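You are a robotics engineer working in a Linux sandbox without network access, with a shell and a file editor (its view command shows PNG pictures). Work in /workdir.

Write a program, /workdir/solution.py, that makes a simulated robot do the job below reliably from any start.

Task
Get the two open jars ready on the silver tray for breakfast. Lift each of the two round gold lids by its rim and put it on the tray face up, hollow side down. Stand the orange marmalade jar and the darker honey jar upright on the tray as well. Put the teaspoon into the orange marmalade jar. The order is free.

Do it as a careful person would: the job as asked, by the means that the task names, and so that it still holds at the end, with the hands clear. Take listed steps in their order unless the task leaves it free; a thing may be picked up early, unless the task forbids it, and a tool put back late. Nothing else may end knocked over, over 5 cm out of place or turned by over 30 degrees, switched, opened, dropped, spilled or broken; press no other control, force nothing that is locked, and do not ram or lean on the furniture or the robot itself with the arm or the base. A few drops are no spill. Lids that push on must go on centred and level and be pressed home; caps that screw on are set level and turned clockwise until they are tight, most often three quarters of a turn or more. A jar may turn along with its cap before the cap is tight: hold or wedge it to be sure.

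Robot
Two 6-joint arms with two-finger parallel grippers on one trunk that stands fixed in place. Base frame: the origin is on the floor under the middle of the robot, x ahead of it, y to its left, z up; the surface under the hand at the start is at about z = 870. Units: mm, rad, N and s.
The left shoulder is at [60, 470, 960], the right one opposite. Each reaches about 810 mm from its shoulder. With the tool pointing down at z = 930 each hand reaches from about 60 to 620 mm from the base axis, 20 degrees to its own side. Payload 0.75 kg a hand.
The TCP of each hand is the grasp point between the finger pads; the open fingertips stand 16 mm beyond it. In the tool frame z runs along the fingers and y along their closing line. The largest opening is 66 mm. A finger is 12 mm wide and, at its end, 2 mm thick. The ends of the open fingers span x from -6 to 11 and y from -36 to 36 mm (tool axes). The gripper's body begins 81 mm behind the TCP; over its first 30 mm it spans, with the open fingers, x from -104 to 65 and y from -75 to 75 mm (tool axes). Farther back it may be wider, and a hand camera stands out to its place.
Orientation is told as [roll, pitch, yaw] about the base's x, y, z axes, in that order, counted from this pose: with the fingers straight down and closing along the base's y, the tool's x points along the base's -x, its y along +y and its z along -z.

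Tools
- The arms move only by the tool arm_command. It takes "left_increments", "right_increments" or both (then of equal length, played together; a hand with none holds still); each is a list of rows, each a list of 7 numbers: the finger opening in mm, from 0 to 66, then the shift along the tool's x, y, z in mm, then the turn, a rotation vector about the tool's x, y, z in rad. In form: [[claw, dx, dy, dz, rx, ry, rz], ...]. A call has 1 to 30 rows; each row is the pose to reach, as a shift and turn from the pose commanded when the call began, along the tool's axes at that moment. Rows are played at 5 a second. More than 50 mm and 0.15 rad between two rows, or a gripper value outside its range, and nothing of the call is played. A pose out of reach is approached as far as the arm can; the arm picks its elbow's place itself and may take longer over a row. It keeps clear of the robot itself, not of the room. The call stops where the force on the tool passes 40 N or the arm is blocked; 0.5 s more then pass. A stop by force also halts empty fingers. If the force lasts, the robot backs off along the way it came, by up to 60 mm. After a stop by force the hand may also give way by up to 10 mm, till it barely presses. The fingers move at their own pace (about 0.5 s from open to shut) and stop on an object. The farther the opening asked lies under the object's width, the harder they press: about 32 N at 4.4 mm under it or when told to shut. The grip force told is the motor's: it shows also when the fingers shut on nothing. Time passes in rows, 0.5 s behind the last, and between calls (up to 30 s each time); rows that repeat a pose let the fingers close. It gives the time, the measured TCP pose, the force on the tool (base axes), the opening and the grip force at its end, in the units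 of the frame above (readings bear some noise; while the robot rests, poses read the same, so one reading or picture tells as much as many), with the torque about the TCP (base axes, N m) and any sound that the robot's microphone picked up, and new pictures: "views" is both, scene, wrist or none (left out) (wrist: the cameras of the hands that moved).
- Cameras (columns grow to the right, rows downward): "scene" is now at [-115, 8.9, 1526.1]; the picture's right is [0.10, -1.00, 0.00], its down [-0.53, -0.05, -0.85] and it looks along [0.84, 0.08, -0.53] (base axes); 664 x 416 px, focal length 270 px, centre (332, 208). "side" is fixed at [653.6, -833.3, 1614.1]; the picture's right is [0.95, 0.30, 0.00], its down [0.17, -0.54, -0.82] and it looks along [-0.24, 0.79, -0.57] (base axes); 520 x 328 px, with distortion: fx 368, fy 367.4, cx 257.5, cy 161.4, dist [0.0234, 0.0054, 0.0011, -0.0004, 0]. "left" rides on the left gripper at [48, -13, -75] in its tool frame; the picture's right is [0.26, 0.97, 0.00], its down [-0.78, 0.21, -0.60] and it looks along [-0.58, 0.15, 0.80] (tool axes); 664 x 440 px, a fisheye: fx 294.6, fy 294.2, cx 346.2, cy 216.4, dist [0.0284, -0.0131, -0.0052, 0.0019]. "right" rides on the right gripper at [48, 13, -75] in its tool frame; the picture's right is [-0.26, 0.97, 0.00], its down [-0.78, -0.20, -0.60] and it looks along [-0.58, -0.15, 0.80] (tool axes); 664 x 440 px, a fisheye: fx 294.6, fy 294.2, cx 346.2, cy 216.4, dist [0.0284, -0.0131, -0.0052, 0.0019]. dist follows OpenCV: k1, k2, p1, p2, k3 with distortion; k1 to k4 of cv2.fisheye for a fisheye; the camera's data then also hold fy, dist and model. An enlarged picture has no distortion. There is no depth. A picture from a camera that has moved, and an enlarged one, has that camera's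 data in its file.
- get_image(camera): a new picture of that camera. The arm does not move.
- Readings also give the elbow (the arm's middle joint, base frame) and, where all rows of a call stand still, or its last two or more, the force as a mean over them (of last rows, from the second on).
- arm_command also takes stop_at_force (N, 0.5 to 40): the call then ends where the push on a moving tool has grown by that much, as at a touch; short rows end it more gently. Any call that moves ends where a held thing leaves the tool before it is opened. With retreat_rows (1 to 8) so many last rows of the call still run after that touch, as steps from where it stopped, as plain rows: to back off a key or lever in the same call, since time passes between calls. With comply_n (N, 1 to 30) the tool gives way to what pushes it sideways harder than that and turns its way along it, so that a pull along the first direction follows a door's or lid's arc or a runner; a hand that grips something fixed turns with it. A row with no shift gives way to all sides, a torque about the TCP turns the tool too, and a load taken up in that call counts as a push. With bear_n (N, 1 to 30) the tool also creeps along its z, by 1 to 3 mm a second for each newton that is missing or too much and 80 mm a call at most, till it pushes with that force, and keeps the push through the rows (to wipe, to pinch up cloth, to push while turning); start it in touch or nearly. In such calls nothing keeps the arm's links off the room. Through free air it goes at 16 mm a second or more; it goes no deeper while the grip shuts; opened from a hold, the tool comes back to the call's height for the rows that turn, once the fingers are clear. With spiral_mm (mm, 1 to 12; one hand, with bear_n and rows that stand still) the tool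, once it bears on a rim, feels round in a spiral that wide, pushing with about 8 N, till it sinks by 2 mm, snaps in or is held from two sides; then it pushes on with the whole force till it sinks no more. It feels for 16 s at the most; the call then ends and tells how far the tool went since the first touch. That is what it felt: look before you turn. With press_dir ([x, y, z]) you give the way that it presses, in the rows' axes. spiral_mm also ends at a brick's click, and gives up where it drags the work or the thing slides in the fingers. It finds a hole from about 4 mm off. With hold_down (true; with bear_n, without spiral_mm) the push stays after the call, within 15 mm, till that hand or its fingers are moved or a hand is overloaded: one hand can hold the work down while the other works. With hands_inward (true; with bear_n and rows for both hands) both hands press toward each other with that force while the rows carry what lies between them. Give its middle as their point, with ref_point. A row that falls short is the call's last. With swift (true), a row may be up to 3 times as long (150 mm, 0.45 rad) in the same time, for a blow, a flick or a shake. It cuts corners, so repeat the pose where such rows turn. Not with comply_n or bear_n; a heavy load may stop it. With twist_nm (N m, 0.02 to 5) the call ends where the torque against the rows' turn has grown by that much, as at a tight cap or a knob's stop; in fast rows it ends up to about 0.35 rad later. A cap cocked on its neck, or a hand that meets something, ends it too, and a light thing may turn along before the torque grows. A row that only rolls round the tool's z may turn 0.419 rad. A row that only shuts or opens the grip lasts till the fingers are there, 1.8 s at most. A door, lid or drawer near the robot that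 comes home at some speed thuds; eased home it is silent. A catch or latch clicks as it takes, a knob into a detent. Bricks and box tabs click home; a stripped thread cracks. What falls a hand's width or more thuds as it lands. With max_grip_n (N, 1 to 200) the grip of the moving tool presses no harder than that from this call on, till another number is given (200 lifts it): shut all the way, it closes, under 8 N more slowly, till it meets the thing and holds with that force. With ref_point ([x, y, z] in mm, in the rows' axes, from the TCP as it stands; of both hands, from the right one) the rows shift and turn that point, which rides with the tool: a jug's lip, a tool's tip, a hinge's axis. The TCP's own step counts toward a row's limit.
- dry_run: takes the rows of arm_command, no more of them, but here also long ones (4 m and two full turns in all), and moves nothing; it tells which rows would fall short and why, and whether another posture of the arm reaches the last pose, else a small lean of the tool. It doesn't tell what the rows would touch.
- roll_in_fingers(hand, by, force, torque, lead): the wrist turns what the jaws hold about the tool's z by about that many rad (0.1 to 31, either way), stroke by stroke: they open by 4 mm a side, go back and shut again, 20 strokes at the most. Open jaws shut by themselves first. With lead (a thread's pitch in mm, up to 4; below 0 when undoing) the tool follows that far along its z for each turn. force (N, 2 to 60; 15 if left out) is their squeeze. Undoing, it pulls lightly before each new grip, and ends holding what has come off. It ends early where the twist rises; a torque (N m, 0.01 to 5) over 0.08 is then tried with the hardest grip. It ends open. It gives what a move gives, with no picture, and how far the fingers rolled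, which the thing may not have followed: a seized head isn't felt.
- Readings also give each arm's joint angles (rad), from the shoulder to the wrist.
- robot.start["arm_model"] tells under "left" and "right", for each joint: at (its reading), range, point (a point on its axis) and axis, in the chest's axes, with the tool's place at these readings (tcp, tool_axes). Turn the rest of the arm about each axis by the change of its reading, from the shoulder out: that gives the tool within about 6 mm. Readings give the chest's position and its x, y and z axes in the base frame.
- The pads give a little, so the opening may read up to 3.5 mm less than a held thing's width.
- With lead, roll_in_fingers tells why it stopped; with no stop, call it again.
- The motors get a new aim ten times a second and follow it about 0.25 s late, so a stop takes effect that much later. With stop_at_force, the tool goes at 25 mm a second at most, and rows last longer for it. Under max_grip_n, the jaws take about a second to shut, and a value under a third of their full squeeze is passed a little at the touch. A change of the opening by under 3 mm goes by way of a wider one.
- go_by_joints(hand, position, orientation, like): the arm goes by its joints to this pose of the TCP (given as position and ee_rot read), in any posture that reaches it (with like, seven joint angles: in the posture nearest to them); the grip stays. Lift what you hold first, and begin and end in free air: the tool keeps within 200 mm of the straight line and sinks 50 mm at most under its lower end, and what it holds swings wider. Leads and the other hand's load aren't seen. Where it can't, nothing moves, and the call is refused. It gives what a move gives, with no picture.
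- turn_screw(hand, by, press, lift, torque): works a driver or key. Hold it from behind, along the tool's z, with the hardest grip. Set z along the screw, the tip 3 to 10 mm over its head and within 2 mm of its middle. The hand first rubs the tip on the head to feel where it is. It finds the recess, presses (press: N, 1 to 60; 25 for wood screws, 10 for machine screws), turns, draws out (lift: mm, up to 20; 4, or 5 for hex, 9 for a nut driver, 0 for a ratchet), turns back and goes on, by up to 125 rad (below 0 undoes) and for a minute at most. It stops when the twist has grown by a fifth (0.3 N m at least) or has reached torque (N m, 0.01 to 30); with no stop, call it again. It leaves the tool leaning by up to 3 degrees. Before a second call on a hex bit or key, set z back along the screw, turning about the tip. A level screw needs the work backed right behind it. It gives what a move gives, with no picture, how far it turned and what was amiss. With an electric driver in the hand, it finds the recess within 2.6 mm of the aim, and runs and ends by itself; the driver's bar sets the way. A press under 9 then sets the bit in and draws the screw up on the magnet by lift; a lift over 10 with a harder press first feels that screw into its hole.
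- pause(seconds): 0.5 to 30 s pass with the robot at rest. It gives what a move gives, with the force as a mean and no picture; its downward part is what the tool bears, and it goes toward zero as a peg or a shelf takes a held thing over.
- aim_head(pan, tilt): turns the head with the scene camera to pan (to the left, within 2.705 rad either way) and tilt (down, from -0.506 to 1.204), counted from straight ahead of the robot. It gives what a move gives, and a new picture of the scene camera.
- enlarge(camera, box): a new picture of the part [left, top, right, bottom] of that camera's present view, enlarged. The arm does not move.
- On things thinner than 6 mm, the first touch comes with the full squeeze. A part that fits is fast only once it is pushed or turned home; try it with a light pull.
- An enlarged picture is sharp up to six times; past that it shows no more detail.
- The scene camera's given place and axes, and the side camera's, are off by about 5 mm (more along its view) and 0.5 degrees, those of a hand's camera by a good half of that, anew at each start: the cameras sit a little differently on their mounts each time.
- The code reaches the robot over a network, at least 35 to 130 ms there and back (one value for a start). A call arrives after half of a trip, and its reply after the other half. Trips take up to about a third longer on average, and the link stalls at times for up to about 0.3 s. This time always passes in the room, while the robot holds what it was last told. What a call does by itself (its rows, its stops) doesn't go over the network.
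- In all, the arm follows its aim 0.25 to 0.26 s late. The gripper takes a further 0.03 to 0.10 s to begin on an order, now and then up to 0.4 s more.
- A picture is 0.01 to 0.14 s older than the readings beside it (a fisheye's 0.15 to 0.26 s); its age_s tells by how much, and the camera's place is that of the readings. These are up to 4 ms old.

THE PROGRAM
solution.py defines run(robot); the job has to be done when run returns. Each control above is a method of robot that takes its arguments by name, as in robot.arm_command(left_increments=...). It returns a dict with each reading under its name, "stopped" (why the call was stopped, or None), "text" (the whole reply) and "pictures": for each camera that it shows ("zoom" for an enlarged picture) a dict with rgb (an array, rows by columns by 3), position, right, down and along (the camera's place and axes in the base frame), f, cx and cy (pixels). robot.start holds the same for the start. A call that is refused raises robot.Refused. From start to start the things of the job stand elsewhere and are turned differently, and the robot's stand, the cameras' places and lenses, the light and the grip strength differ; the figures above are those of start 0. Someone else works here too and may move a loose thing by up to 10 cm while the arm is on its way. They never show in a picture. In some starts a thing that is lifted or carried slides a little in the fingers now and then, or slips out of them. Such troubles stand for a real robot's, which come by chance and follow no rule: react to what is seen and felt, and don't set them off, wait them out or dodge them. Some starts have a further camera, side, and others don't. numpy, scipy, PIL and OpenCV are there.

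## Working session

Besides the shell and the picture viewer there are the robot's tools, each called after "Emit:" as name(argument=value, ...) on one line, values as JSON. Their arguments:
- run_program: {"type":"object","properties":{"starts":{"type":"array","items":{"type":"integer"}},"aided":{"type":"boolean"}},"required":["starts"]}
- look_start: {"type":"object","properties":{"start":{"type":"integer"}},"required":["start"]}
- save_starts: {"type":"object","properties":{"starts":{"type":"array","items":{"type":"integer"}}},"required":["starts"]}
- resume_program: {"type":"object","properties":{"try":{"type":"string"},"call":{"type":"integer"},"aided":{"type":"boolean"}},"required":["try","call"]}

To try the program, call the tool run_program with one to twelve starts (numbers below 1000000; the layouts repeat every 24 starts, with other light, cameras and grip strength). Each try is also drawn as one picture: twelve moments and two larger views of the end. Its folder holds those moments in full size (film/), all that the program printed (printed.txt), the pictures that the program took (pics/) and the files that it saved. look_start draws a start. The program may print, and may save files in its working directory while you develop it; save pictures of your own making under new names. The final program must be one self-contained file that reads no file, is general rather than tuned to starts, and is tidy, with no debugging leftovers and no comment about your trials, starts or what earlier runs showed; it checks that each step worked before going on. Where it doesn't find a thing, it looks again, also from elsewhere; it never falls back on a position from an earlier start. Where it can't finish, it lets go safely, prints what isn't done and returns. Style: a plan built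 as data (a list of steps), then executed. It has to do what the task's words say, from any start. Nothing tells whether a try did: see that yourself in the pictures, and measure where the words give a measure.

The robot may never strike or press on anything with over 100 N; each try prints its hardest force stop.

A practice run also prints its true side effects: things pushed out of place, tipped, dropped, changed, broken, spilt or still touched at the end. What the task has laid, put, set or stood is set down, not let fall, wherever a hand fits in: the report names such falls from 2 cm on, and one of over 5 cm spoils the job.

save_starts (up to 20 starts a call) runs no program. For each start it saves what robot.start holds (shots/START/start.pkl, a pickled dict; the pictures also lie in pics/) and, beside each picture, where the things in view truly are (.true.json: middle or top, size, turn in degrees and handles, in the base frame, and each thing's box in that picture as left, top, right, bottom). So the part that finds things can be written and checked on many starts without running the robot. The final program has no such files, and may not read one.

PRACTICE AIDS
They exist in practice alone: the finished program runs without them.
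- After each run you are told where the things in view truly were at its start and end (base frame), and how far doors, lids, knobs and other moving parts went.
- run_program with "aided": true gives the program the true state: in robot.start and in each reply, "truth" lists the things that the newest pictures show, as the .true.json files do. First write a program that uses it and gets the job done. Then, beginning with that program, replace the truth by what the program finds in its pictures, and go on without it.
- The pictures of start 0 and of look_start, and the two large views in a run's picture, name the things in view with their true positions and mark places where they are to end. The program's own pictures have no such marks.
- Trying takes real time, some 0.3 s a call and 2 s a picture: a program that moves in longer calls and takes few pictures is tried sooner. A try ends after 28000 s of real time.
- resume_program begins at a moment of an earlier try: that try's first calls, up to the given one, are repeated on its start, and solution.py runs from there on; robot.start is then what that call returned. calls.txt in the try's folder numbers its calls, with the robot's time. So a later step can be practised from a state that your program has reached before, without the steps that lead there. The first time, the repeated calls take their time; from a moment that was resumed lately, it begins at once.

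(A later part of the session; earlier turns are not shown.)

```bash
cd /workdir && wc -l src/*.py && cat src/a_head.py src/b_arm.py
```

```text
  115 src/a_head.py
  233 src/b_arm.py
  133 src/c_view.py
  150 src/d_shapes.py
  166 src/e_find.py
  294 src/f_plan.py
   92 src/g_hand.py
  219 src/h_do.py
 1402 total
"""Breakfast tray: two lids and two open jars go onto the tray, the teaspoon into the marmalade.

The head camera surveys the counter, a plan (a list of steps) is made from what it shows, and
the steps are carried out one by one. Each grasp is steered by the hand's own camera. After
each step the counter is surveyed again, and the plan is made anew if anything is amiss.
Units are mm and rad, in the base frame unless the tool frame is named.
"""
import copy
import itertools
import re
from dataclasses import dataclass, replace

import cv2
import numpy as np
from scipy.spatial.transform import Rotation

TABLE = 870.0
AHEAD, LEFT, UP = np.eye(3)
HANDS = ("left", "right")
OPEN = 66.0


class Trouble(Exception):
    """A step did not work out; the counter has to be looked at again."""


class Stopped(Trouble):
    """The robot broke off a move."""


# ---------------------------------------------------------------- geometry

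def unit(v):
    return v / np.maximum(np.linalg.norm(v, axis=-1, keepdims=True), 1e-9)


def wrap(angle):
    return (angle + np.pi) % (2 * np.pi) - np.pi


def turn(vector):
    return Rotation.from_rotvec(vector).as_matrix()


def turn_of(matrix):
    return Rotation.from_matrix(matrix).as_rotvec()


def about_y(angle):
    c, s = np.cos(angle), np.sin(angle)
    return np.array([[c, 0, s], [0, 1, 0], [-s, 0, c]])


def about_z(angle):
    c, s = np.cos(angle), np.sin(angle)
    return np.array([[c, -s, 0], [s, c, 0], [0, 0, 1]])


def heading(vector):
    return np.arctan2(vector[..., 1], vector[..., 0])


def level(angle):
    """The horizontal unit vector with that heading."""
    return np.stack([np.cos(angle), np.sin(angle), np.zeros_like(angle, float)], axis=-1)


def apart(a, b):
    """Horizontal distance."""
    return np.hypot(a[..., 0] - b[..., 0], a[..., 1] - b[..., 1])


@dataclass(frozen=True, eq=False)
class Pose:
    at: np.ndarray
    axes: np.ndarray

    def place(self, points):
        """From this frame to the base frame."""
        return self.at + np.asarray(points, float) @ self.axes.T

    def local(self, points):
        """From the base frame to this frame."""
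        return (np.asarray(points, float) - self.at) @ self.axes

    def times(self, inner):
        return Pose(self.place(inner.at), self.axes @ inner.axes)

    def holding(self, outer):
        """The other pose as seen from this frame."""
        return Pose(self.local(outer.at), self.axes.T @ outer.axes)

    def inverse(self):
        return Pose(-self.at @ self.axes, self.axes.T)

    def shifted(self, by):
        return Pose(self.at + by, self.axes)

    def turned(self, vector, pivot):
        matrix = turn(vector)
        return Pose(pivot + matrix @ (self.at - pivot), matrix @ self.axes)

    def toward(self, other, part):
        rotation = turn(part * turn_of(other.axes @ self.axes.T))
        return Pose(self.at + part * (other.at - self.at), rotation @ self.axes)

    def gap(self, other):
        """Distance and angle to the other pose."""
        return np.linalg.norm(other.at - self.at), np.linalg.norm(turn_of(other.axes @ self.axes.T))


def upright(at, yaw=0.0):
    return Pose(np.array(at, float), about_z(yaw))


# ---------------------------------------------------------------- arm kinematics

FINGERS_DOWN = np.diag([-1.0, 1.0, -1.0])
SHOULDER = {"left": np.array([60.0, 470.0, 960.0]), "right": np.array([60.0, -470.0, 960.0])}
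UPPER_ARM, UPPER_BEND = np.hypot(300.0, 60.0), np.arctan2(60.0, 300.0)
FOREARM, HAND_LENGTH = 300.0, 200.0
WRIST = -HAND_LENGTH * UP
# The wrist is told by its sideways bend, its bend in the arm's plane and its twist.
JOINT_LOW = np.array([-3.054, -1.815, UPPER_BEND + 0.05, -1.5, -1.832, -3.054])
JOINT_HIGH = np.array([3.054, 1.221, 3.106, 1.5, 2.199, 3.054])


def tool_axes(yaw, pitch, twist=0.0):
    """Fingers leaning by pitch from straight down toward the heading yaw; untwisted, they close level."""
    return about_z(yaw) @ about_y(-pitch) @ FINGERS_DOWN @ about_z(twist)


def bearing(hand, point):
    return heading(point - SHOULDER[hand])


def within_reach(hand, pose):
    """The pose, drawn toward the shoulder if the arm would be stretched."""
    wrist = pose.place(WRIST) - SHOULDER[hand]
    excess = np.hypot(*wrist[:2]) - np.sqrt(585.0 ** 2 - wrist[2] ** 2)
    return pose.shifted(-max(excess, 0) * level(heading(wrist)))


def skeleton(hand, joints):
    """Elbow, wrist and tool pose at these joint angles."""
    swing = about_z(joints[0])
    elbow = SHOULDER[hand] + UPPER_ARM * (swing @ about_y(joints[1] + UPPER_BEND))[:, 2]
    forearm = swing @ about_y(joints[1] + joints[2])
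    wrist = elbow + FOREARM * forearm[:, 2]
    axes = forearm @ turn([joints[3], joints[4], 0]) @ about_z(joints[5])
    return elbow, wrist, Pose(wrist + HAND_LENGTH * axes[:, 2], axes)


def joints_for(hand, pose):
    """Joint angles for a tool pose, elbow up; stretched out if it is too far."""
    wrist = pose.place(WRIST) - SHOULDER[hand]
    bend = np.arccos(np.clip((wrist @ wrist - UPPER_ARM ** 2 - FOREARM ** 2) / (2 * UPPER_ARM * FOREARM), -1, 1))
    lean = np.arctan2(np.hypot(wrist[0], wrist[1]), wrist[2])
    shoulder = lean - np.arctan2(FOREARM * np.sin(bend), UPPER_ARM + FOREARM * np.cos(bend)) - UPPER_BEND
    swing, elbow = heading(wrist), bend + UPPER_BEND
    rest = (about_z(swing) @ about_y(shoulder + elbow)).T @ pose.axes
    wrist_bend = unit(np.cross(UP, rest[:, 2])) * np.arctan2(np.hypot(*rest[:2, 2]), rest[2, 2])
    return np.array([swing, shoulder, elbow, *wrist_bend[:2], heading((turn(-wrist_bend) @ rest)[:, 0])])


def levers(joints):
    """How far the upper arm, the forearm and the hand each reach out, in m."""
    return np.array([UPPER_ARM, FOREARM, HAND_LENGTH]) / 1000 * np.sin(np.cumsum(joints[[1, 2, 4]]) + [UPPER_BEND, 0, 0])


def lag(joints, way, load):
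    """How far weight and friction keep the soft joints from their command; load counts in jars."""
    upper, fore, tool = levers(joints)
    own = np.array([0, upper + 0.6 * fore + 0.2 * tool, fore + 0.33 * tool, 0, tool, 0])
    borne = np.array([0, upper + fore + tool, fore + tool, 0, tool, 0]) * load
    sag = own * [0, 68, 21, 0, 18, 0] + borne * [0, 23, 16, 0, 60, 0]
    friction = [2.8, 7.5, 3, 0, 4, 1.5] + own * [0, 31, 10, 0, 0, 0] + borne * [0, 8, 3, 0, 0, 0]
    return (sag - way * friction) / 1000


def playable(joints):
    """The joints within their ranges; a nearly straight wrist is kept in the arm's plane, or it would have to flip."""
    joints = np.clip(joints, JOINT_LOW, JOINT_HIGH)
    if abs(joints[3]) < 0.06:
        bend = max(abs(joints[4]), 0.015)
        joints[3:5] = np.clip(joints[3], -0.1 * bend, 0.1 * bend), np.copysign(bend, joints[4])
    return joints


def overtaxed(hand, pose):
    """Whether the shoulder is too weak to draw in a jar that is held there."""
    return levers(joints_for(hand, pose)) @ [1.15, 0.75, 0.35] > 0.512


def raised(hand, pose, height):
    """The pose that the elbow alone reaches at that height over this one."""
    joints = joints_for(hand, pose)
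    slant = joints[1] + joints[2]
    outward = FOREARM * (np.sqrt(1 - (np.cos(slant) + height / FOREARM) ** 2) - np.sin(slant))
    return pose.shifted(height * UP + outward * level(joints[0]))


def resting(hand, outward):
    """A pose high over the counter's front edge, with the arm swung outward by that angle."""
    return skeleton(hand, np.array([outward if hand == "left" else -outward, -0.28, 1.53, 0, 1.89, 0]))[2]


def eased(length):
    """Parts of a way of that many strides, starting and ending gently."""
    count = int(np.ceil(1.5 * max(length, 0.1)))
    parts = np.arange(1, count + 1) / count
    return parts * parts * (3 - 2 * parts)


def between(hand, start, goal, part):
    """That part of the way from one point to others, going round the shoulder."""
    shoulder = SHOULDER[hand]
    angle, radius, height = (first + part * (last - first) for first, last in (
        (bearing(hand, start), bearing(hand, goal)), (apart(start, shoulder), apart(goal, shoulder)),
        (start[2] - shoulder[2], goal[..., 2] - shoulder[2])))
    return shoulder + radius[..., None] * level(angle) + height[..., None] * UP


def glided(hand, start, goal, stride):
    """Poses along the way round the shoulder; the tool turns along with the arm's plane."""
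    distance, angle = start.gap(goal)
    first, last = (Pose(pose.at, about_z(-bearing(hand, pose.at)) @ pose.axes) for pose in (start, goal))
    ways = [(between(hand, start.at, goal.at, part), first.toward(last, part).axes)
            for part in eased(max(distance / stride, angle / 0.1))]
    return [Pose(at, about_z(bearing(hand, at)) @ axes) for at, axes in ways]


def swung(hand, start, goal, stride):
    """Poses along the way on which every joint turns evenly."""
    first, last = joints_for(hand, start), joints_for(hand, goal)
    distance, angle = start.gap(goal)
    length = max(distance / stride, max(np.abs(last - first).max(), angle) / 0.12)
    return [skeleton(hand, first + part * (last - first))[2] for part in eased(length)]


class Arm:
    """Moves one hand by its readings and makes up for the lag of its joints."""

    LEAST_TURN = np.array([0.001, 0.002, 0.002, 0.0, 0.004, 0.003])

    def __init__(self, robot, hand):
        self.robot, self.hand = robot, hand
        self.note(robot.start)
        self.aim = self.pose
        self.opening, self.load = OPEN, 0.0

    def note(self, reply):
        hand = self.hand
        axes = Rotation.from_euler("xyz", reply[hand + "_ee_rot"]).as_matrix() @ FINGERS_DOWN
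        self.pose = Pose(np.array(reply[hand + "_position"], float), axes)
        self.width = reply[hand + "_gripper_width"]
        self.joints = joints_for(hand, self.pose)

    def play(self, aims):
        """Sends the aims as rows, as many calls as it takes."""
        dense, last = [], self.aim
        for aim in aims:
            distance, angle = last.gap(aim)
            count = int(max(distance / 48, angle / 0.145)) + 1
            dense += [last.toward(aim, (k + 1) / count) for k in range(count)]
            last = aim
        for first in range(0, len(dense), 30):
            part = dense[first:first + 30]
            steps = [self.aim.holding(aim) for aim in part]
            rows = [[float(v) for v in (self.opening, *s.at, *turn_of(s.axes))] for s in steps]
            self.end_move(self.robot.arm_command(**{self.hand + "_increments": rows}), part)

    def end_move(self, reply, aims):
        """Keeps track of the pose that the robot takes as commanded, also where it broke off."""
        self.note(reply)
        aims = [self.aim, *aims]
        self.aim = aims[-1]
        short = re.search(r"out of reach.*?row (\d+).*?short by ([\d.]+) mm", reply["text"])
        if reply["stopped"]:
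            self.aim = skeleton(self.hand, self.joints - lag(self.joints, 0, 0))[2]
            raise Stopped(f"the {self.hand} arm was stopped: {reply['stopped']}")
        if short:
            before, missed = aims[int(short[1]) - 1:][:2]
            self.aim = missed.toward(before, min(float(short[2]) / (missed.gap(before)[0] + 1e-3), 1))
            raise Stopped(f"the {self.hand} arm fell short of its goal")

    def follow(self, poses):
        """Goes through the poses, each joint led by its lag."""
        reached, way, aims = self.joints, np.zeros(6), []
        for pose in poses:
            wanted = joints_for(self.hand, pose)
            moves = (np.abs(wanted - reached) > self.LEAST_TURN) | (np.sign(wanted - reached) == way)
            way = np.where(moves, np.sign(wanted - reached), way)
            reached = np.where(moves, wanted, reached)
            aims.append(skeleton(self.hand, playable(reached - lag(reached, way, self.load)))[2])
        self.play(aims + aims[-1:])

    def go(self, goal, stride=25.0):
        self.follow(glided(self.hand, self.pose, goal, stride))

    def swing(self, goal, stride=40.0):
        self.follow(swung(self.hand, self.pose, goal, stride))

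    def rise(self, goal, stride):
        """Goes up or down to the goal; with a load to its height by the elbow alone, for the shoulder is weak."""
        if not self.load:
            return self.go(goal, stride)
        start = Pose(self.pose.at, goal.axes)
        heights = eased(abs(goal.at[2] - start.at[2]) / stride) * (goal.at[2] - start.at[2])
        self.follow([raised(self.hand, start, height) for height in heights])

    def grip(self, opening):
        self.opening = opening
        self.play([self.aim] * 4)

    def touch_down(self, pose, leeway):
        """Sinks from that pose, by up to leeway, till the arm follows no further."""
        heights = [np.inf, self.pose.at[2]]
        for depth in np.arange(4.0, leeway + 1, 4.0):
            try:
                self.rise(pose.shifted(-depth * UP), 4.0)
            except Stopped:
                break
            heights.append(self.pose.at[2])
            if heights[-3] - heights[-1] < 2.5:
                break
        else:
            raise Trouble(f"the {self.hand} hand felt nothing under it")
        LOG('  touch', np.array(heights[1:]) - pose.at[2])
        self.load = 0.0
        self.relax()

    def relax(self):
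        """Aims at where the arm is, so that it neither presses nor springs when it lets go."""
        self.follow([self.pose])

    def park(self):
        """Goes out of the head's view, to a pose that is commanded outright."""
        aim = resting(self.hand, 0.5)
        if self.aim.gap(aim)[0] < 0.01:
            return
        if self.pose.gap(aim)[0] > 60:
            self.swing(aim)
        orientation = Rotation.from_matrix(aim.axes @ FINGERS_DOWN).as_euler("xyz")
        self.end_move(self.robot.go_by_joints(hand=self.hand, position=aim.at.tolist(), orientation=orientation.tolist(),
                                              like=[-0.5, -0.28, 0, 1.53, 0, 1.89, 0]), [aim])
```

```bash
cd /workdir && cat src/f_plan.py
```

```text
# ---------------------------------------------------------------- the plan

@dataclass(frozen=True, eq=False)
class Step:
    """One hand takes one thing and sets it down at spot; the teaspoon goes into the marmalade."""
    name: str
    hand: str
    pitch: float
    skew: float = 0.0           # of the tool from the arm's plane
    draw: float = 0.0           # how far a distant jar is drawn in before it is lifted
    spot: np.ndarray = None

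    def doubt(self, failed):
        """A cost for having failed in just this way before."""
        return 1.5 * sum((self.name, self.hand, self.pitch, self.skew) == (other.name, other.hand, other.pitch, other.skew)
                         for other in failed)


MOST_TWIST = 2.97
LOOKING_PITCH, DIP_PITCH = np.radians([45, 76])
FINGERTIPS = np.array([3.0, 0.0, 16.0])
JAR_FLOOR, OVER_JAR = 6.0, 140.0
HEAD = np.array([-120.0, 0.0, 1505.0])


def hand_points(opening):
    """Points on the outside of a hand, in the tool frame."""
    fingers = [(3 + front * (6 + 0.3 * back), side * (opening / 2 + 3 + 0.35 * back), 16 - back)
               for back in (0, 20, 45, 70) for front in (-1, 1) for side in (-1, 1)]
    rail = itertools.product((-30, 30), (-75, -38, 0, 38, 75), (-81, -111))
    brackets = itertools.product((-104, -67, 65), (-35, 0, 35), (-81, -111))
    wrist = [45 * level(angle) - back * UP for angle in np.arange(6) * np.pi / 3 for back in (150, 200)]
    return np.array([*fingers, *rail, *brackets, *wrist], float)


OPEN_HAND, NARROW_HAND = hand_points(OPEN), hand_points(24)


def grasp_pose(step, foot, back=0.0, up=0.0):
    """The tool pose that holds a round thing, or a station on the way to it."""
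    height, depth = KINDS[step.name].hold
    centre, axis = foot.place(height * UP), foot.axes[:, 2]
    yaw = bearing(step.hand, centre) + step.skew
    pitch = min(step.pitch, LOOKING_PITCH) if back > 40 else step.pitch
    axes = tool_axes(yaw, pitch - np.arctan2(axis @ level(yaw), axis[2]))
    axes = axes @ about_z(np.arctan((axis @ axes[:, 1]) / (axis @ axes[:, 0])))
    return Pose(centre - depth * axes[:, 2] - back * level(yaw) + up * UP, axes)


def lifted(step, pose, height):
    """Lids go straight up, jars by the elbow alone."""
    return raised(step.hand, pose, height) if KINDS[step.name].glass else pose.shifted(height * UP)


def drawn_in(step, pose):
    return pose.shifted(-step.draw * level(bearing(step.hand, pose.at)))


def handle_pose(step, spoon, up=0.0):
    """The tool pose that has the spoon's handle between the fingertips and its bowl in the camera's view."""
    point = spoon.place(HANDLE)
    plane = bearing(step.hand, point)
    twist = np.clip(wrap(plane - heading(spoon.axes[:, 0])), -MOST_TWIST, MOST_TWIST)
    axes = tool_axes(plane - twist, step.pitch)
    pose = Pose(point + up * UP - axes @ FINGERTIPS, axes)
    return within_reach(step.hand, pose) if up > 40 else pose


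def spoon_in_hand(pivot):
    """The spoon in the tool frame, when its bowl hangs by pivot below the fingertips."""
    axes = FINGERS_DOWN @ about_y(pivot)
    return Pose(FINGERTIPS - axes @ HANDLE, axes)


def dip_pose(hand, side, in_hand, point):
    """The tool pose, fingers nearly level and camera on top, that brings in_hand (tool frame) to point."""
    at = point
    for _ in range(4):
        axes = tool_axes(bearing(hand, at), DIP_PITCH, side * MOST_TWIST)
        at = point - axes @ in_hand
    return Pose(at, axes)


def tray_margin(tray, points):
    """How far the points lie inside the tray's flat floor."""
    return (TRAY_HALF - TRAY_WALL - np.abs(tray.local(points)[..., :2])).min(axis=-1)


def on_tray(scene, name):
    return tray_margin(scene[TRAY], scene[name].at) > KINDS[name].shape.radius - 5


def room(points, scene, *without):
    """How far each set of points (the last axis but one) stays from the things of the scene."""
    least = np.full(points.shape[:-2], 100.0)
    for name in set(scene) - set(without):
        if name == TRAY:
            aside, top = np.abs(tray_margin(scene[TRAY], points) + TRAY_WALL / 2) - TRAY_WALL / 2, TRAY_HEIGHT
        elif name == SPOON:
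            x, y, _ = np.moveaxis(scene[SPOON].local(points), -1, 0)
            aside, top = np.hypot(np.maximum(np.abs(x) - 55, 0), y) - 15, 14.0
        else:
            aside, top = apart(points, scene[name].at) - KINDS[name].shape.radius, KINDS[name].shape.height
        least = np.minimum(least, np.maximum(aside, points[..., 2] - TABLE - top).min(axis=-1))
    return least


def shortfall(value, ample, least):
    """A cost that is 0 where value is ample, rises to 9 where it is the least allowed, and is endless below."""
    return np.where(value < least, np.inf, 9 * (np.maximum(ample - value, 0) / (ample - least)) ** 2)


def strain(hand, wrists, loaded=False):
    """The cost of reaching so far with the wrist (the last axis but one runs over its places)."""
    spare = 597 - np.linalg.norm(wrists - SHOULDER[hand], axis=-1).max(axis=-1)
    return shortfall(spare, 60, 22 * loaded)


def carried(hand, points, foot, spots):
    """Points that ride with a thing, once it has been taken from foot to each of the spots."""
    turns = turn((bearing(hand, spots) - bearing(hand, foot))[:, None] * UP)
    return spots[:, None] + (points - foot) @ turns.transpose(0, 2, 1)


def body_points(step, foot):
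    """Points on the hand and the thing: on the way in, and as the thing is carried."""
    kind = KINDS[step.name]
    ring = foot.place(kind.shape.radius * level(np.arange(12) * np.pi / 6))
    poses = [grasp_pose(step, foot, *station) for station in ((0, 0), *kind.approach[1:3])]
    held = np.vstack([poses[0].place(OPEN_HAND), ring, [foot.at]])
    return np.vstack([held, *(pose.place(OPEN_HAND) for pose in poses[1:])]), held + lifted(step, poses[0], kind.lift).at - poses[0].at


def wrist_points(step, foot):
    grasp = grasp_pose(step, foot)
    return np.array([pose.place(WRIST) for pose in (grasp, lifted(step, grasp, KINDS[step.name].lift))])


def taking_cost(step, scene):
    foot = scene[step.name]
    hand = np.vstack([grasp_pose(step, foot, *at).place(OPEN_HAND) for at in ((0, 0), *KINDS[step.name].approach[1:])])
    cost = shortfall(room(hand, scene, step.name), 22, 0)
    cost += strain(step.hand, wrist_points(step, drawn_in(step, foot)), KINDS[step.name].glass)
    if step.draw:
        swept = np.vstack([body_points(step, foot.toward(drawn_in(step, foot), part))[0] for part in (0.4, 0.7, 1)])
        cost += 5 + step.draw / 25 + strain(step.hand, wrist_points(step, foot)[:1])
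        cost += shortfall(room(swept, scene, step.name), 25, 8)
    return float(cost + 5 * abs(step.skew))


def placing_costs(step, scene, spots):
    """The cost of carrying the step's thing from where it is to each of the spots."""
    foot, hand = drawn_in(step, scene[step.name]), step.hand
    glass = KINDS[step.name].glass
    costs = strain(hand, carried(hand, wrist_points(step, foot), foot.at, spots), glass) + 0.003 * apart(spots, foot.at)
    if glass and overtaxed(hand, grasp_pose(step, foot)):
        costs[apart(spots, SHOULDER[hand]) < apart(foot.at, SHOULDER[hand])] = np.inf
    fine = np.isfinite(costs)
    if fine.any():
        standing, flying = body_points(step, foot)
        gap = room(carried(hand, standing, foot.at, spots[fine]), scene, step.name, TRAY)
        gap = np.minimum(gap, room(carried(hand, standing, foot.at, spots[fine]), {TRAY: scene[TRAY]}) + 10)
        for part in np.linspace(0.1, 1, 7):
            midway = carried(hand, flying, foot.at, between(hand, foot.at, spots[fine], part))
            gap = np.minimum(gap, room(midway, scene, step.name, TRAY) + 14 * (part < 1) + 16 * (not glass))
        costs[fine] += shortfall(gap, 36, 10)
    return costs


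def spoon_ways(hand, scene):
    """The steps by which that hand could take the spoon, with their costs."""
    ways = []
    for rank, pitch in ((0, 0), (2, 8), (3, -8), (8, 16)):
        step = Step(SPOON, hand, np.radians(pitch))
        pose = handle_pose(step, scene[SPOON])
        cost = rank + strain(hand, pose.place([WRIST])) + shortfall(room(pose.place(NARROW_HAND), scene, SPOON), 20, -2)
        ways.append((float(cost), step))
    return ways


def dipping_points(hand, part, spots):
    """Where these points of the hand get to as it puts the spoon into a jar at each of the spots."""
    foot = SHOULDER[hand] * [1, 1, 0] + [650, 0, TABLE]
    poses = [dip_pose(hand, side, spoon_in_hand(0).place(TIP), foot + height * UP)
             for side in (-1, 1) for height in (JAR_FLOOR, OVER_JAR)]
    return carried(hand, np.vstack([pose.place(part) for pose in poses]), foot, spots)


def dipping_costs(hand, scene, spots):
    gap = room(dipping_points(hand, OPEN_HAND, spots), scene, SPOON, MARMALADE_JAR)
    return strain(hand, dipping_points(hand, WRIST, spots)) + shortfall(gap, 25, 3)


def best_dip(scene, failed=()):
    return min(((cost + step.doubt(failed) + dipping_costs(hand, scene, scene[MARMALADE_JAR].at[None])[0], step)
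                for hand in HANDS for cost, step in spoon_ways(hand, scene)), key=lambda way: way[0])


def settled(scene):
    """The scene without what is still to be moved onto the tray."""
    return {name: pose for name, pose in scene.items() if name not in TO_MOVE or on_tray(scene, name)}


def tray_spots(name, scene):
    """Spots on the tray and their costs: off the rim, in the head's sight, and the marmalade handy for the spoon."""
    kind, tray = KINDS[name], scene[TRAY]
    spots = tray.place(grid((AHEAD, TRAY_HALF[0], 14), (LEFT, TRAY_HALF[1], 14)))
    costs = shortfall(tray_margin(tray, spots) - kind.shape.radius, 30, 10)
    spots, costs = spots[np.isfinite(costs)], costs[np.isfinite(costs)]
    costs += 0.004 * (130 + (spots - tray.at) @ AHEAD * (-1 if kind.glass else 1))
    behind = level(heading(tray.at - HEAD))
    for other in set(TO_MOVE) & set(settled(scene)) - {name}:
        offsets = scene[other].at - spots
        depth = np.clip(offsets @ behind, -115 * KINDS[other].glass, 115 * kind.glass)
        costs += 4 * ramp(np.linalg.norm(offsets - depth[:, None] * behind, axis=1), 85, 45)
    if kind is MARMALADE and SPOON in scene:
        rest = settled(scene)
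        dips = np.array([dipping_costs(hand, rest, spots) for hand in HANDS])
        takes = np.array([[min(cost for cost, _ in spoon_ways(hand, rest))] for hand in HANDS])
        costs += np.minimum((dips + takes).min(axis=0), 40) + 0.1 * np.minimum(dips.max(axis=0), 10)
    elif kind is HONEY and SPOON in scene and MARMALADE_JAR in settled(scene):
        points = dipping_points(best_dip(settled(scene))[1].hand, OPEN_HAND, scene[MARMALADE_JAR].at[None])
        costs += np.minimum(shortfall(room(points - (spots - tray.at)[:, None], {name: tray}), 25, 3), 40)
    return spots, costs


def counter_spots(name, scene, next_hand):
    """Spots beside the tray where one hand can leave a thing for the other, and their costs."""
    spots = np.array([565.0, 0.0, TABLE]) + grid((AHEAD, 200, 40), (LEFT, 320, 40))
    spots = spots[tray_margin(scene[TRAY], spots) < -TRAY_WALL - KINDS[name].shape.radius - 15]
    return spots, 11 + (np.maximum(apart(spots, SHOULDER[next_hand]) - 580, 0) / 50) ** 2


def ways_to_move(name, scene, failed, hand, spots, spot_costs):
    """The cheapest steps, with their costs, that take the thing to one of the spots, no two of them close."""
    kind, ways = KINDS[name], []
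    for draw, skew, (rank, pitch) in itertools.product((0, 30, 60, 90) if kind.glass else (0,), (0.0, 0.5, -0.5),
                                                       enumerate(kind.pitches)):
        step = Step(name, hand, np.radians(pitch), skew, draw)
        if not draw or overtaxed(hand, grasp_pose(step, scene[name])):
            cost = 0.4 * rank + step.doubt(failed) + taking_cost(step, scene)
            if cost + spot_costs.min() < min((way[0] for way in ways), default=np.inf) + 1:
                costs = cost + spot_costs + placing_costs(step, scene, spots)
                ways += [(costs[k], step, spots[k]) for k in np.flatnonzero(np.isfinite(costs))]
    chosen = []
    for cost, step, spot in sorted(ways, key=lambda way: way[0]):
        if len(chosen) < 4 and all(apart(spot, other.spot) > 55 for _, other in chosen):
            chosen.append((cost, replace(step, spot=spot)))
    return chosen


def ways_to_do(name, scene, failed):
    hands = [hand for hand in HANDS if apart(scene[name].at, SHOULDER[hand]) < 800]
    spots = tray_spots(name, scene)
    ways = [way for hand in hands for way in ways_to_move(name, scene, failed, hand, *spots)]
    if min((cost for cost, _ in ways), default=np.inf) > 15:
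        for hand, other in (HANDS, HANDS[::-1]):
            if hand in hands and apart(scene[name].at, SHOULDER[other]) > 680:
                ways += ways_to_move(name, scene, failed, hand, *counter_spots(name, scene, other))[:2]
    return ways


def make_plan(scene, to_do, failed):
    """A list of steps that does as many of these things as can be done, the spoon last.

    A beam search over the order and the spots: a part of a plan is judged by its own cost
    and by what the rest would cost at best.
    """
    dips = SPOON in to_do and MARMALADE_JAR in scene
    things = frozenset(to_do) - {SPOON}
    if dips and not np.isfinite(best_dip(settled(scene) | {MARMALADE_JAR: scene[MARMALADE_JAR]})[0]):
        things |= {MARMALADE_JAR}
    least = {name: min([cost for cost, _ in ways_to_do(name, scene, failed)] + [15.0]) for name in things}
    beam, endings = [(0.0, [], scene, things)], []
    while beam:
        grown = []
        for total, steps, now, left in beam:
            cost, dip = best_dip(now, failed) if dips and on_tray(now, MARMALADE_JAR) else (np.inf, None)
            undone = sum(not on_tray(now, name) for name in left)
            endings.append((total + 200 * undone + min(cost, 190), steps + [dip] * bool(np.isfinite(cost))))
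            for name in sorted(left):
                if sum(step.name == name for step in steps) < 2:
                    for cost, step in ways_to_do(name, now, failed):
                        then = now | {name: upright(step.spot)}
                        rest = left - {name} if on_tray(then, name) else left
                        outlook = total + cost + sum(2.0 if other == name else least[other] for other in rest)
                        grown.append((outlook, (total + cost, steps + [step], then, rest)))
        beam = []
        for _, entry in sorted(grown, key=lambda pair: pair[0]):
            if len(beam) < 8 and sum(entry[3] == other[3] for other in beam) < 4:
                beam.append(entry)
    return min(endings, key=lambda ending: ending[0])[1]
```

```bash
cd /workdir && cat src/g_hand.py src/h_do.py
```

```text
# ---------------------------------------------------------------- a hand with its camera

class Hand(Arm):
    """An arm and its camera. What the camera shows is told in the frame of the arm's own readings."""

    def __init__(self, robot, hand):
        super().__init__(robot, hand)
        self.mount, self.mount_support = None, 0.0
        self.look(robot.start)

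    def look(self, reply=None):
        view = View((reply or self.robot.get_image(camera=self.hand))["pictures"][self.hand])
        view.pose = self.pose.holding(view.pose)
        if self.opening == OPEN and self.mount_support < 0.99:
            self.find_mount(view)
        view.pose = self.pose.times(self.mount or view.pose)
        return view

    def find_mount(self, view):
        """Works out where the camera truly sits from where it sees the fingertips."""
        mask, outline, tool = finger_mask(view), finger_outline(OPEN), upright((0, 0, 0))
        start = seek(view, mask, outline, tool, grid((AHEAD, 10, 1), (LEFT, 10, 1), (UP, 9, 3)), 2)[0]
        found = fit(view, mask, outline, start, tool, view.pose.at, [3, 3, 3, 0.005, 0.005, 0.005], 5)
        if found.support > max(self.mount_support, 0.9):
            self.mount, self.mount_support = found.pose.holding(view.pose), found.support

    def look_around(self):
        """Views of the counter from three places high over its front edge."""
        views = []
        for outward in (0.0, -0.4, -0.8):
            self.swing(resting(self.hand, outward))
            views.append(self.look())
        self.park()
        return views

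    def sight(self, name, expected, span):
        """The pose of a round thing that is expected within span of that pose."""
        kind, view = KINDS[name], self.look()
        colours = balanced(view, expected.at)
        mask = outline_mask(view, colours, kind, expected.at)
        toward = level(heading(expected.at - view.pose.at))
        shifts = grid((toward, span, 3), (np.cross(UP, toward), span + 9, 3), (UP, min(span, 21), 3))
        start = seek(view, mask, kind.shape.outline, expected, shifts, 3)[0]
        spread = np.repeat([10, 0.06], 3) * min(span / 18, 1)
        found = fit(view, mask, kind.shape.outline, start, expected, self.pose.at, spread, 8, 1.0 * kind.glass)
        core = view.pixels(found.pose.place(kind.shape.core))[None]
        cover = sample(kind.colour(colours), core).sum() / max(sample(view.usable, core).sum(), 1)
        LOG('sight', name, view, found, cover, self, expected)
        if found.support < (0.4 if span < 18 else 0.55 if cover > 0.6 * kind.cover else 0.8):
            raise Trouble(f"the {self.hand} hand does not see the {name} where it was")
        return found.pose

    def sight_spoon(self, expected, span, rise):
        """The pose of the spoon on the counter, expected within span and rise of that pose."""
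        view = self.look()
        mask = steel_mask(balanced(view, expected.at))
        shifts = grid((AHEAD, span, 3), (LEFT, span, 3), (UP, rise, 6))
        pose = match(view, blurred(mask, 2.5), SPOON_PATTERN, spun(expected, 0.12, 0.06), shifts)[0]
        shifts = grid((AHEAD, 4, 1), (LEFT, 4, 1), (UP, min(rise, 4), 2))
        pose, score = match(view, blurred(mask, 1.2), SPOON_PATTERN, spun(pose, 0.045, 0.015), shifts)
        LOG('spoon', view, pose, score, self, expected)
        if score < 0.3:
            raise Trouble(f"the {self.hand} hand does not see the teaspoon where it was")
        return pose

    def sight_held_spoon(self, empty, expected_pivot):
        """The spoon in the tool frame; empty is the view from the same pose without it."""
        view = self.look()
        fingers = ramp(finger_mask(empty), 0.6, 0.8) * ramp(-warmth(empty.rgb / 255), -0.25, -0.15)
        mask = blurred((2 * changed(empty, view) - 1) * (1 - cv2.dilate(fingers, disc(2))), 1.0)
        found = []
        for droop in np.radians(np.arange(-12, 30, 1.5)):
            held = spoon_in_hand(expected_pivot + droop)
            poses = [self.pose.times(held.turned(angle * UP, FINGERTIPS)) for angle in np.arange(-0.06, 0.07, 0.03)]
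            shifts = grid((poses[2].axes[:, 0], 15, 3), (self.pose.axes[:, 1], 2, 1))
            pose, score = match(view, mask, SPOON_PATTERN, poses, shifts)
            found.append((score - 0.15 * abs(droop), self.pose.holding(pose)))
        score, held = max(found, key=lambda pair: pair[0])
        LOG('pair', empty, view, self, held, score)
        if score < 0.6:
            raise Trouble(f"the {self.hand} hand does not see how it holds the teaspoon")
        return held

    def holds(self, name):
        least, most = (4, 14) if name == SPOON else (46, 63.5)
        return self.opening == 0 and least < self.width < most

    def check_hold(self, name):
        if not self.holds(name):
            raise Trouble(f"the {name} is not in the {self.hand} hand")


# ---------------------------------------------------------------- the steps

def take(hand, step, foot):
    """Closes in on a round thing by sight and grips it; returns its pose."""
    kind = KINDS[step.name]
    for station, span, within in zip(kind.approach[1:], (36, 9, 6), (14, 5, 3)):
        for _ in range(3):
            hand.go(grasp_pose(step, foot, *station))
            foot = hand.sight(step.name, foot, span)
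            if hand.pose.gap(grasp_pose(step, foot, *station))[0] < within:
                break
    hand.go(grasp_pose(step, foot), 6.0)
    LOG('at', 'grasp', hand, grasp_pose(step, foot))
    hand.relax()
    hand.grip(0.0)
    LOG('at', 'gripped', hand, grasp_pose(step, foot))
    hand.check_hold(step.name)
    return foot


def carry(hand, step, foot, spot):
    """Lifts the gripped thing from foot and brings it over the spot."""
    kind = KINDS[step.name]
    grasp = Pose(hand.pose.at, grasp_pose(step, foot).axes)
    if step.draw:
        hand.load = 0.4
        hand.go(drawn_in(step, grasp), 3.0)
        LOG('at', 'drawn', hand, drawn_in(step, grasp))
    hand.load = float(kind.glass)
    for height, stride in ((9, 2.5), (kind.lift, 8.0)):
        hand.rise(grasp.shifted(height * UP), stride)
        hand.check_hold(step.name)
    LOG('at', 'lifted', hand, lifted(step, grasp, kind.lift))
    LOG('look', hand, 'lifted')
    swing = (bearing(hand.hand, spot) - bearing(hand.hand, foot.at)) * UP
    over = lifted(step, grasp.turned(swing, foot.at).shifted(spot - foot.at + TRAY_FLOOR * UP), kind.lift - TRAY_FLOOR)
    shoulder = SHOULDER[hand.hand]
    if kind.glass and overtaxed(hand.hand, drawn_in(step, grasp)) and apart(over.at, shoulder) < apart(hand.pose.at, shoulder) + 8:
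        over = hand.pose.turned(swing, shoulder)
    hand.go(over, 15.0)
    LOG('at', 'carried', hand, over)
    LOG('look', hand, 'carried')
    hand.check_hold(step.name)


def set_down(hand, height):
    """Lowers the hand till what it holds stands; that is due when the TCP is at that height."""
    down = hand.pose.shifted((height - hand.pose.at[2]) * UP)
    hand.rise(down.shifted(12 * UP), 8.0)
    hand.touch_down(down.shifted(12 * UP), 40)
    LOG('at', 'down', hand, down)
    LOG('look', hand, 'down')


def back_off(hand, stations):
    """Opens the hand and takes it out through the stations, given as (back, up)."""
    hand.load = 0.0
    if hand.opening != OPEN:
        hand.grip(OPEN)
    start, ahead = hand.pose, level(heading(hand.pose.axes[:, 2]))
    for (back, up), stride in zip(stations, (8.0, 25.0, 25.0)):
        hand.go(within_reach(hand.hand, start.shifted(up * UP - back * ahead)), stride)


def move(hand, step, scene):
    """Takes a jar or a lid to the step's spot, or puts it back if the arm is stopped on the way."""
    approach = KINDS[step.name].approach
    hand.swing(within_reach(hand.hand, grasp_pose(step, scene[step.name], *approach[0])))
    try:
        foot = take(hand, step, scene[step.name])
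        grasp = hand.pose
        try:
            carry(hand, step, foot, step.spot + foot.at - scene[step.name].at)
        except Stopped:
            if hand.holds(step.name):
                hand.go(lifted(step, grasp, KINDS[step.name].lift), 8.0)
            raise
        finally:
            if hand.holds(step.name):
                set_down(hand, grasp.at[2] + TRAY_FLOOR)
    finally:
        back_off(hand, (approach[3], approach[1], approach[0]))


def take_spoon(hand, step, spoon):
    """Pinches the spoon's handle with the fingertips on the counter; returns the tool pose at which it did."""
    for up, span in ((90, 36), (30, 9)):
        hand.go(handle_pose(step, spoon, up))
        spoon = hand.sight_spoon(spoon, span, 12 if up > 50 else 6)
    hand.opening = 24.0
    hand.go(handle_pose(step, spoon, 14), 10.0)
    hand.touch_down(handle_pose(step, spoon, 14), 40)
    grasp = Pose(hand.pose.at, handle_pose(step, spoon).axes)
    hand.grip(0.0)
    LOG('at', 'spoon gripped', hand, handle_pose(step, spoon))
    hand.go(grasp.shifted(30 * UP), 8.0)
    LOG('look', hand, 'spoon lifted')
    hand.check_hold(SPOON)
    return grasp


def lower_spoon(hand, side, held, jar):
    """Takes the spoon down the middle of the jar till its tip is about to touch the floor."""
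    mouth = MARMALADE_SHAPE.height
    for point, height in ((TIP, mouth + 8), (BOWL, mouth), (NECK, JAR_FLOOR + (TIP - NECK)[0])):
        goal = dip_pose(hand.hand, side, held.place(point), jar.place(height * UP))
        hand.go(goal, 10.0)
        LOG('at', 'dip', hand, goal)
        LOG('look', hand, 'dip')
        hand.check_hold(SPOON)
        if hand.pose.gap(goal)[0] > 12:
            raise Trouble("the teaspoon does not go into the jar")


def dip(hand, step, scene):
    """Puts the teaspoon into the marmalade. The hand first looks at the jar from where it will hold the spoon."""
    jar, above = scene[MARMALADE_JAR], handle_pose(step, scene[SPOON], 190)
    side = np.copysign(1, joints_for(hand.hand, above)[5])
    for span in (36, 9):
        lookout = dip_pose(hand.hand, side, spoon_in_hand(step.pitch).place(TIP), jar.place(OVER_JAR * UP))
        hand.swing(lookout)
        jar = hand.sight(MARMALADE_JAR, jar, span)
    hand.grip(7.5)
    empty = hand.look()
    hand.opening = OPEN
    hand.swing(above)
    try:
        grasp = take_spoon(hand, step, scene[SPOON])
        hand.go(within_reach(hand.hand, grasp.shifted(190 * UP)))
        hand.swing(lookout)
        try:
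            lower_spoon(hand, side, hand.sight_held_spoon(empty, step.pitch), jar)
        except Trouble:
            if hand.holds(SPOON):
                hand.go(lookout, 10.0)
                hand.swing(within_reach(hand.hand, grasp.shifted(190 * UP)))
                hand.go(grasp.shifted(8 * UP), 15.0)
                hand.touch_down(grasp.shifted(8 * UP), 24)
            raise
    finally:
        level_hand = hand.pose.axes[2, 2] > -0.7
        back_off(hand, ((45, 15), (70, 70), (80, 140)) if level_hand else ((0, 20), (0, 190)))
        LOG('look', hand, 'spoon left')


# ---------------------------------------------------------------- the job

JOB = (*TO_MOVE, SPOON)
MOST_STEPS = 18


def head_view(robot, pan):
    """The middle band of the head's picture at twice the size."""
    rows, columns = robot.aim_head(pan=pan, tilt=0.76)["pictures"]["scene"]["rgb"].shape[:2]
    boxes = [[left, rows // 4, left + columns // 2, rows // 4 + rows // 2] for left in (0, columns // 2)]
    halves = [robot.enlarge(camera="scene", box=box)["pictures"]["zoom"] for box in boxes]
    return View({**halves[0], "rgb": np.hstack([half["rgb"] for half in halves])})


def views_of_counter(robot, hands):
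    for pan in (0.0, 0.35, -0.35):
        yield head_view(robot, pan)
    for hand in hands.values():
        yield from hand.look_around()


def survey(robot, hands, dipped):
    """Where things are now; looks from more and more places till all are found."""
    scene = {}
    for view in views_of_counter(robot, hands):
        scene = completed(scene, search(view, dipped))
        if all(name in scene for name in (TRAY, *JOB)):
            break
        LOG('NOTE missing', [name for name in (TRAY, *JOB) if name not in scene])
    return scene


def is_done(scene, name):
    if name == SPOON:
        return SPOON in scene and MARMALADE_JAR in scene and apart(scene[SPOON].at, scene[MARMALADE_JAR].at) < 30
    return name in scene and TRAY in scene and on_tray(scene, name)


def as_expected(scene, expected):
    return all(name in scene and name in expected and apart(scene[name].at, expected[name].at) < 20 for name in (TRAY, *JOB))


def run(robot):
    hands = {side: Hand(robot, side) for side in HANDS}
    scene, plan, failed, dipped = {}, [], [], False
    for steps_left in range(MOST_STEPS, -1, -1):
        step = None
        try:
            for hand in hands.values():
                hand.park()
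            expected, scene = scene, named_like(survey(robot, hands, dipped), scene)
            LOG('scene', scene)
            to_do = [name for name in JOB if name in scene and not is_done(scene, name)]
            if not (to_do and TRAY in scene and steps_left):
                break
            if not plan or not as_expected(scene, expected):
                plan = make_plan({name: pose for name, pose in scene.items() if name != SPOON or name in to_do}, to_do, failed)
            if not plan:
                break
            step = plan.pop(0)
            LOG('step', step)
            if not hands[step.hand].mount:
                hands[step.hand].look_around()
            if step.name == SPOON:
                dipped = True
                dip(hands[step.hand], step, scene)
            else:
                move(hands[step.hand], step, scene)
                scene[step.name] = upright(step.spot)
        except (Trouble, robot.Refused) as trouble:
            LOG('TROUBLE', trouble)
            plan, failed = [], failed + [step] * bool(step)
    missing = [name + ("" if name in scene else " (not found)") for name in JOB if not is_done(scene, name)]
    print("Not done: " + ", ".join(missing) if missing else "Lids and jars are on the tray, the teaspoon is in the marmalade.")
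```

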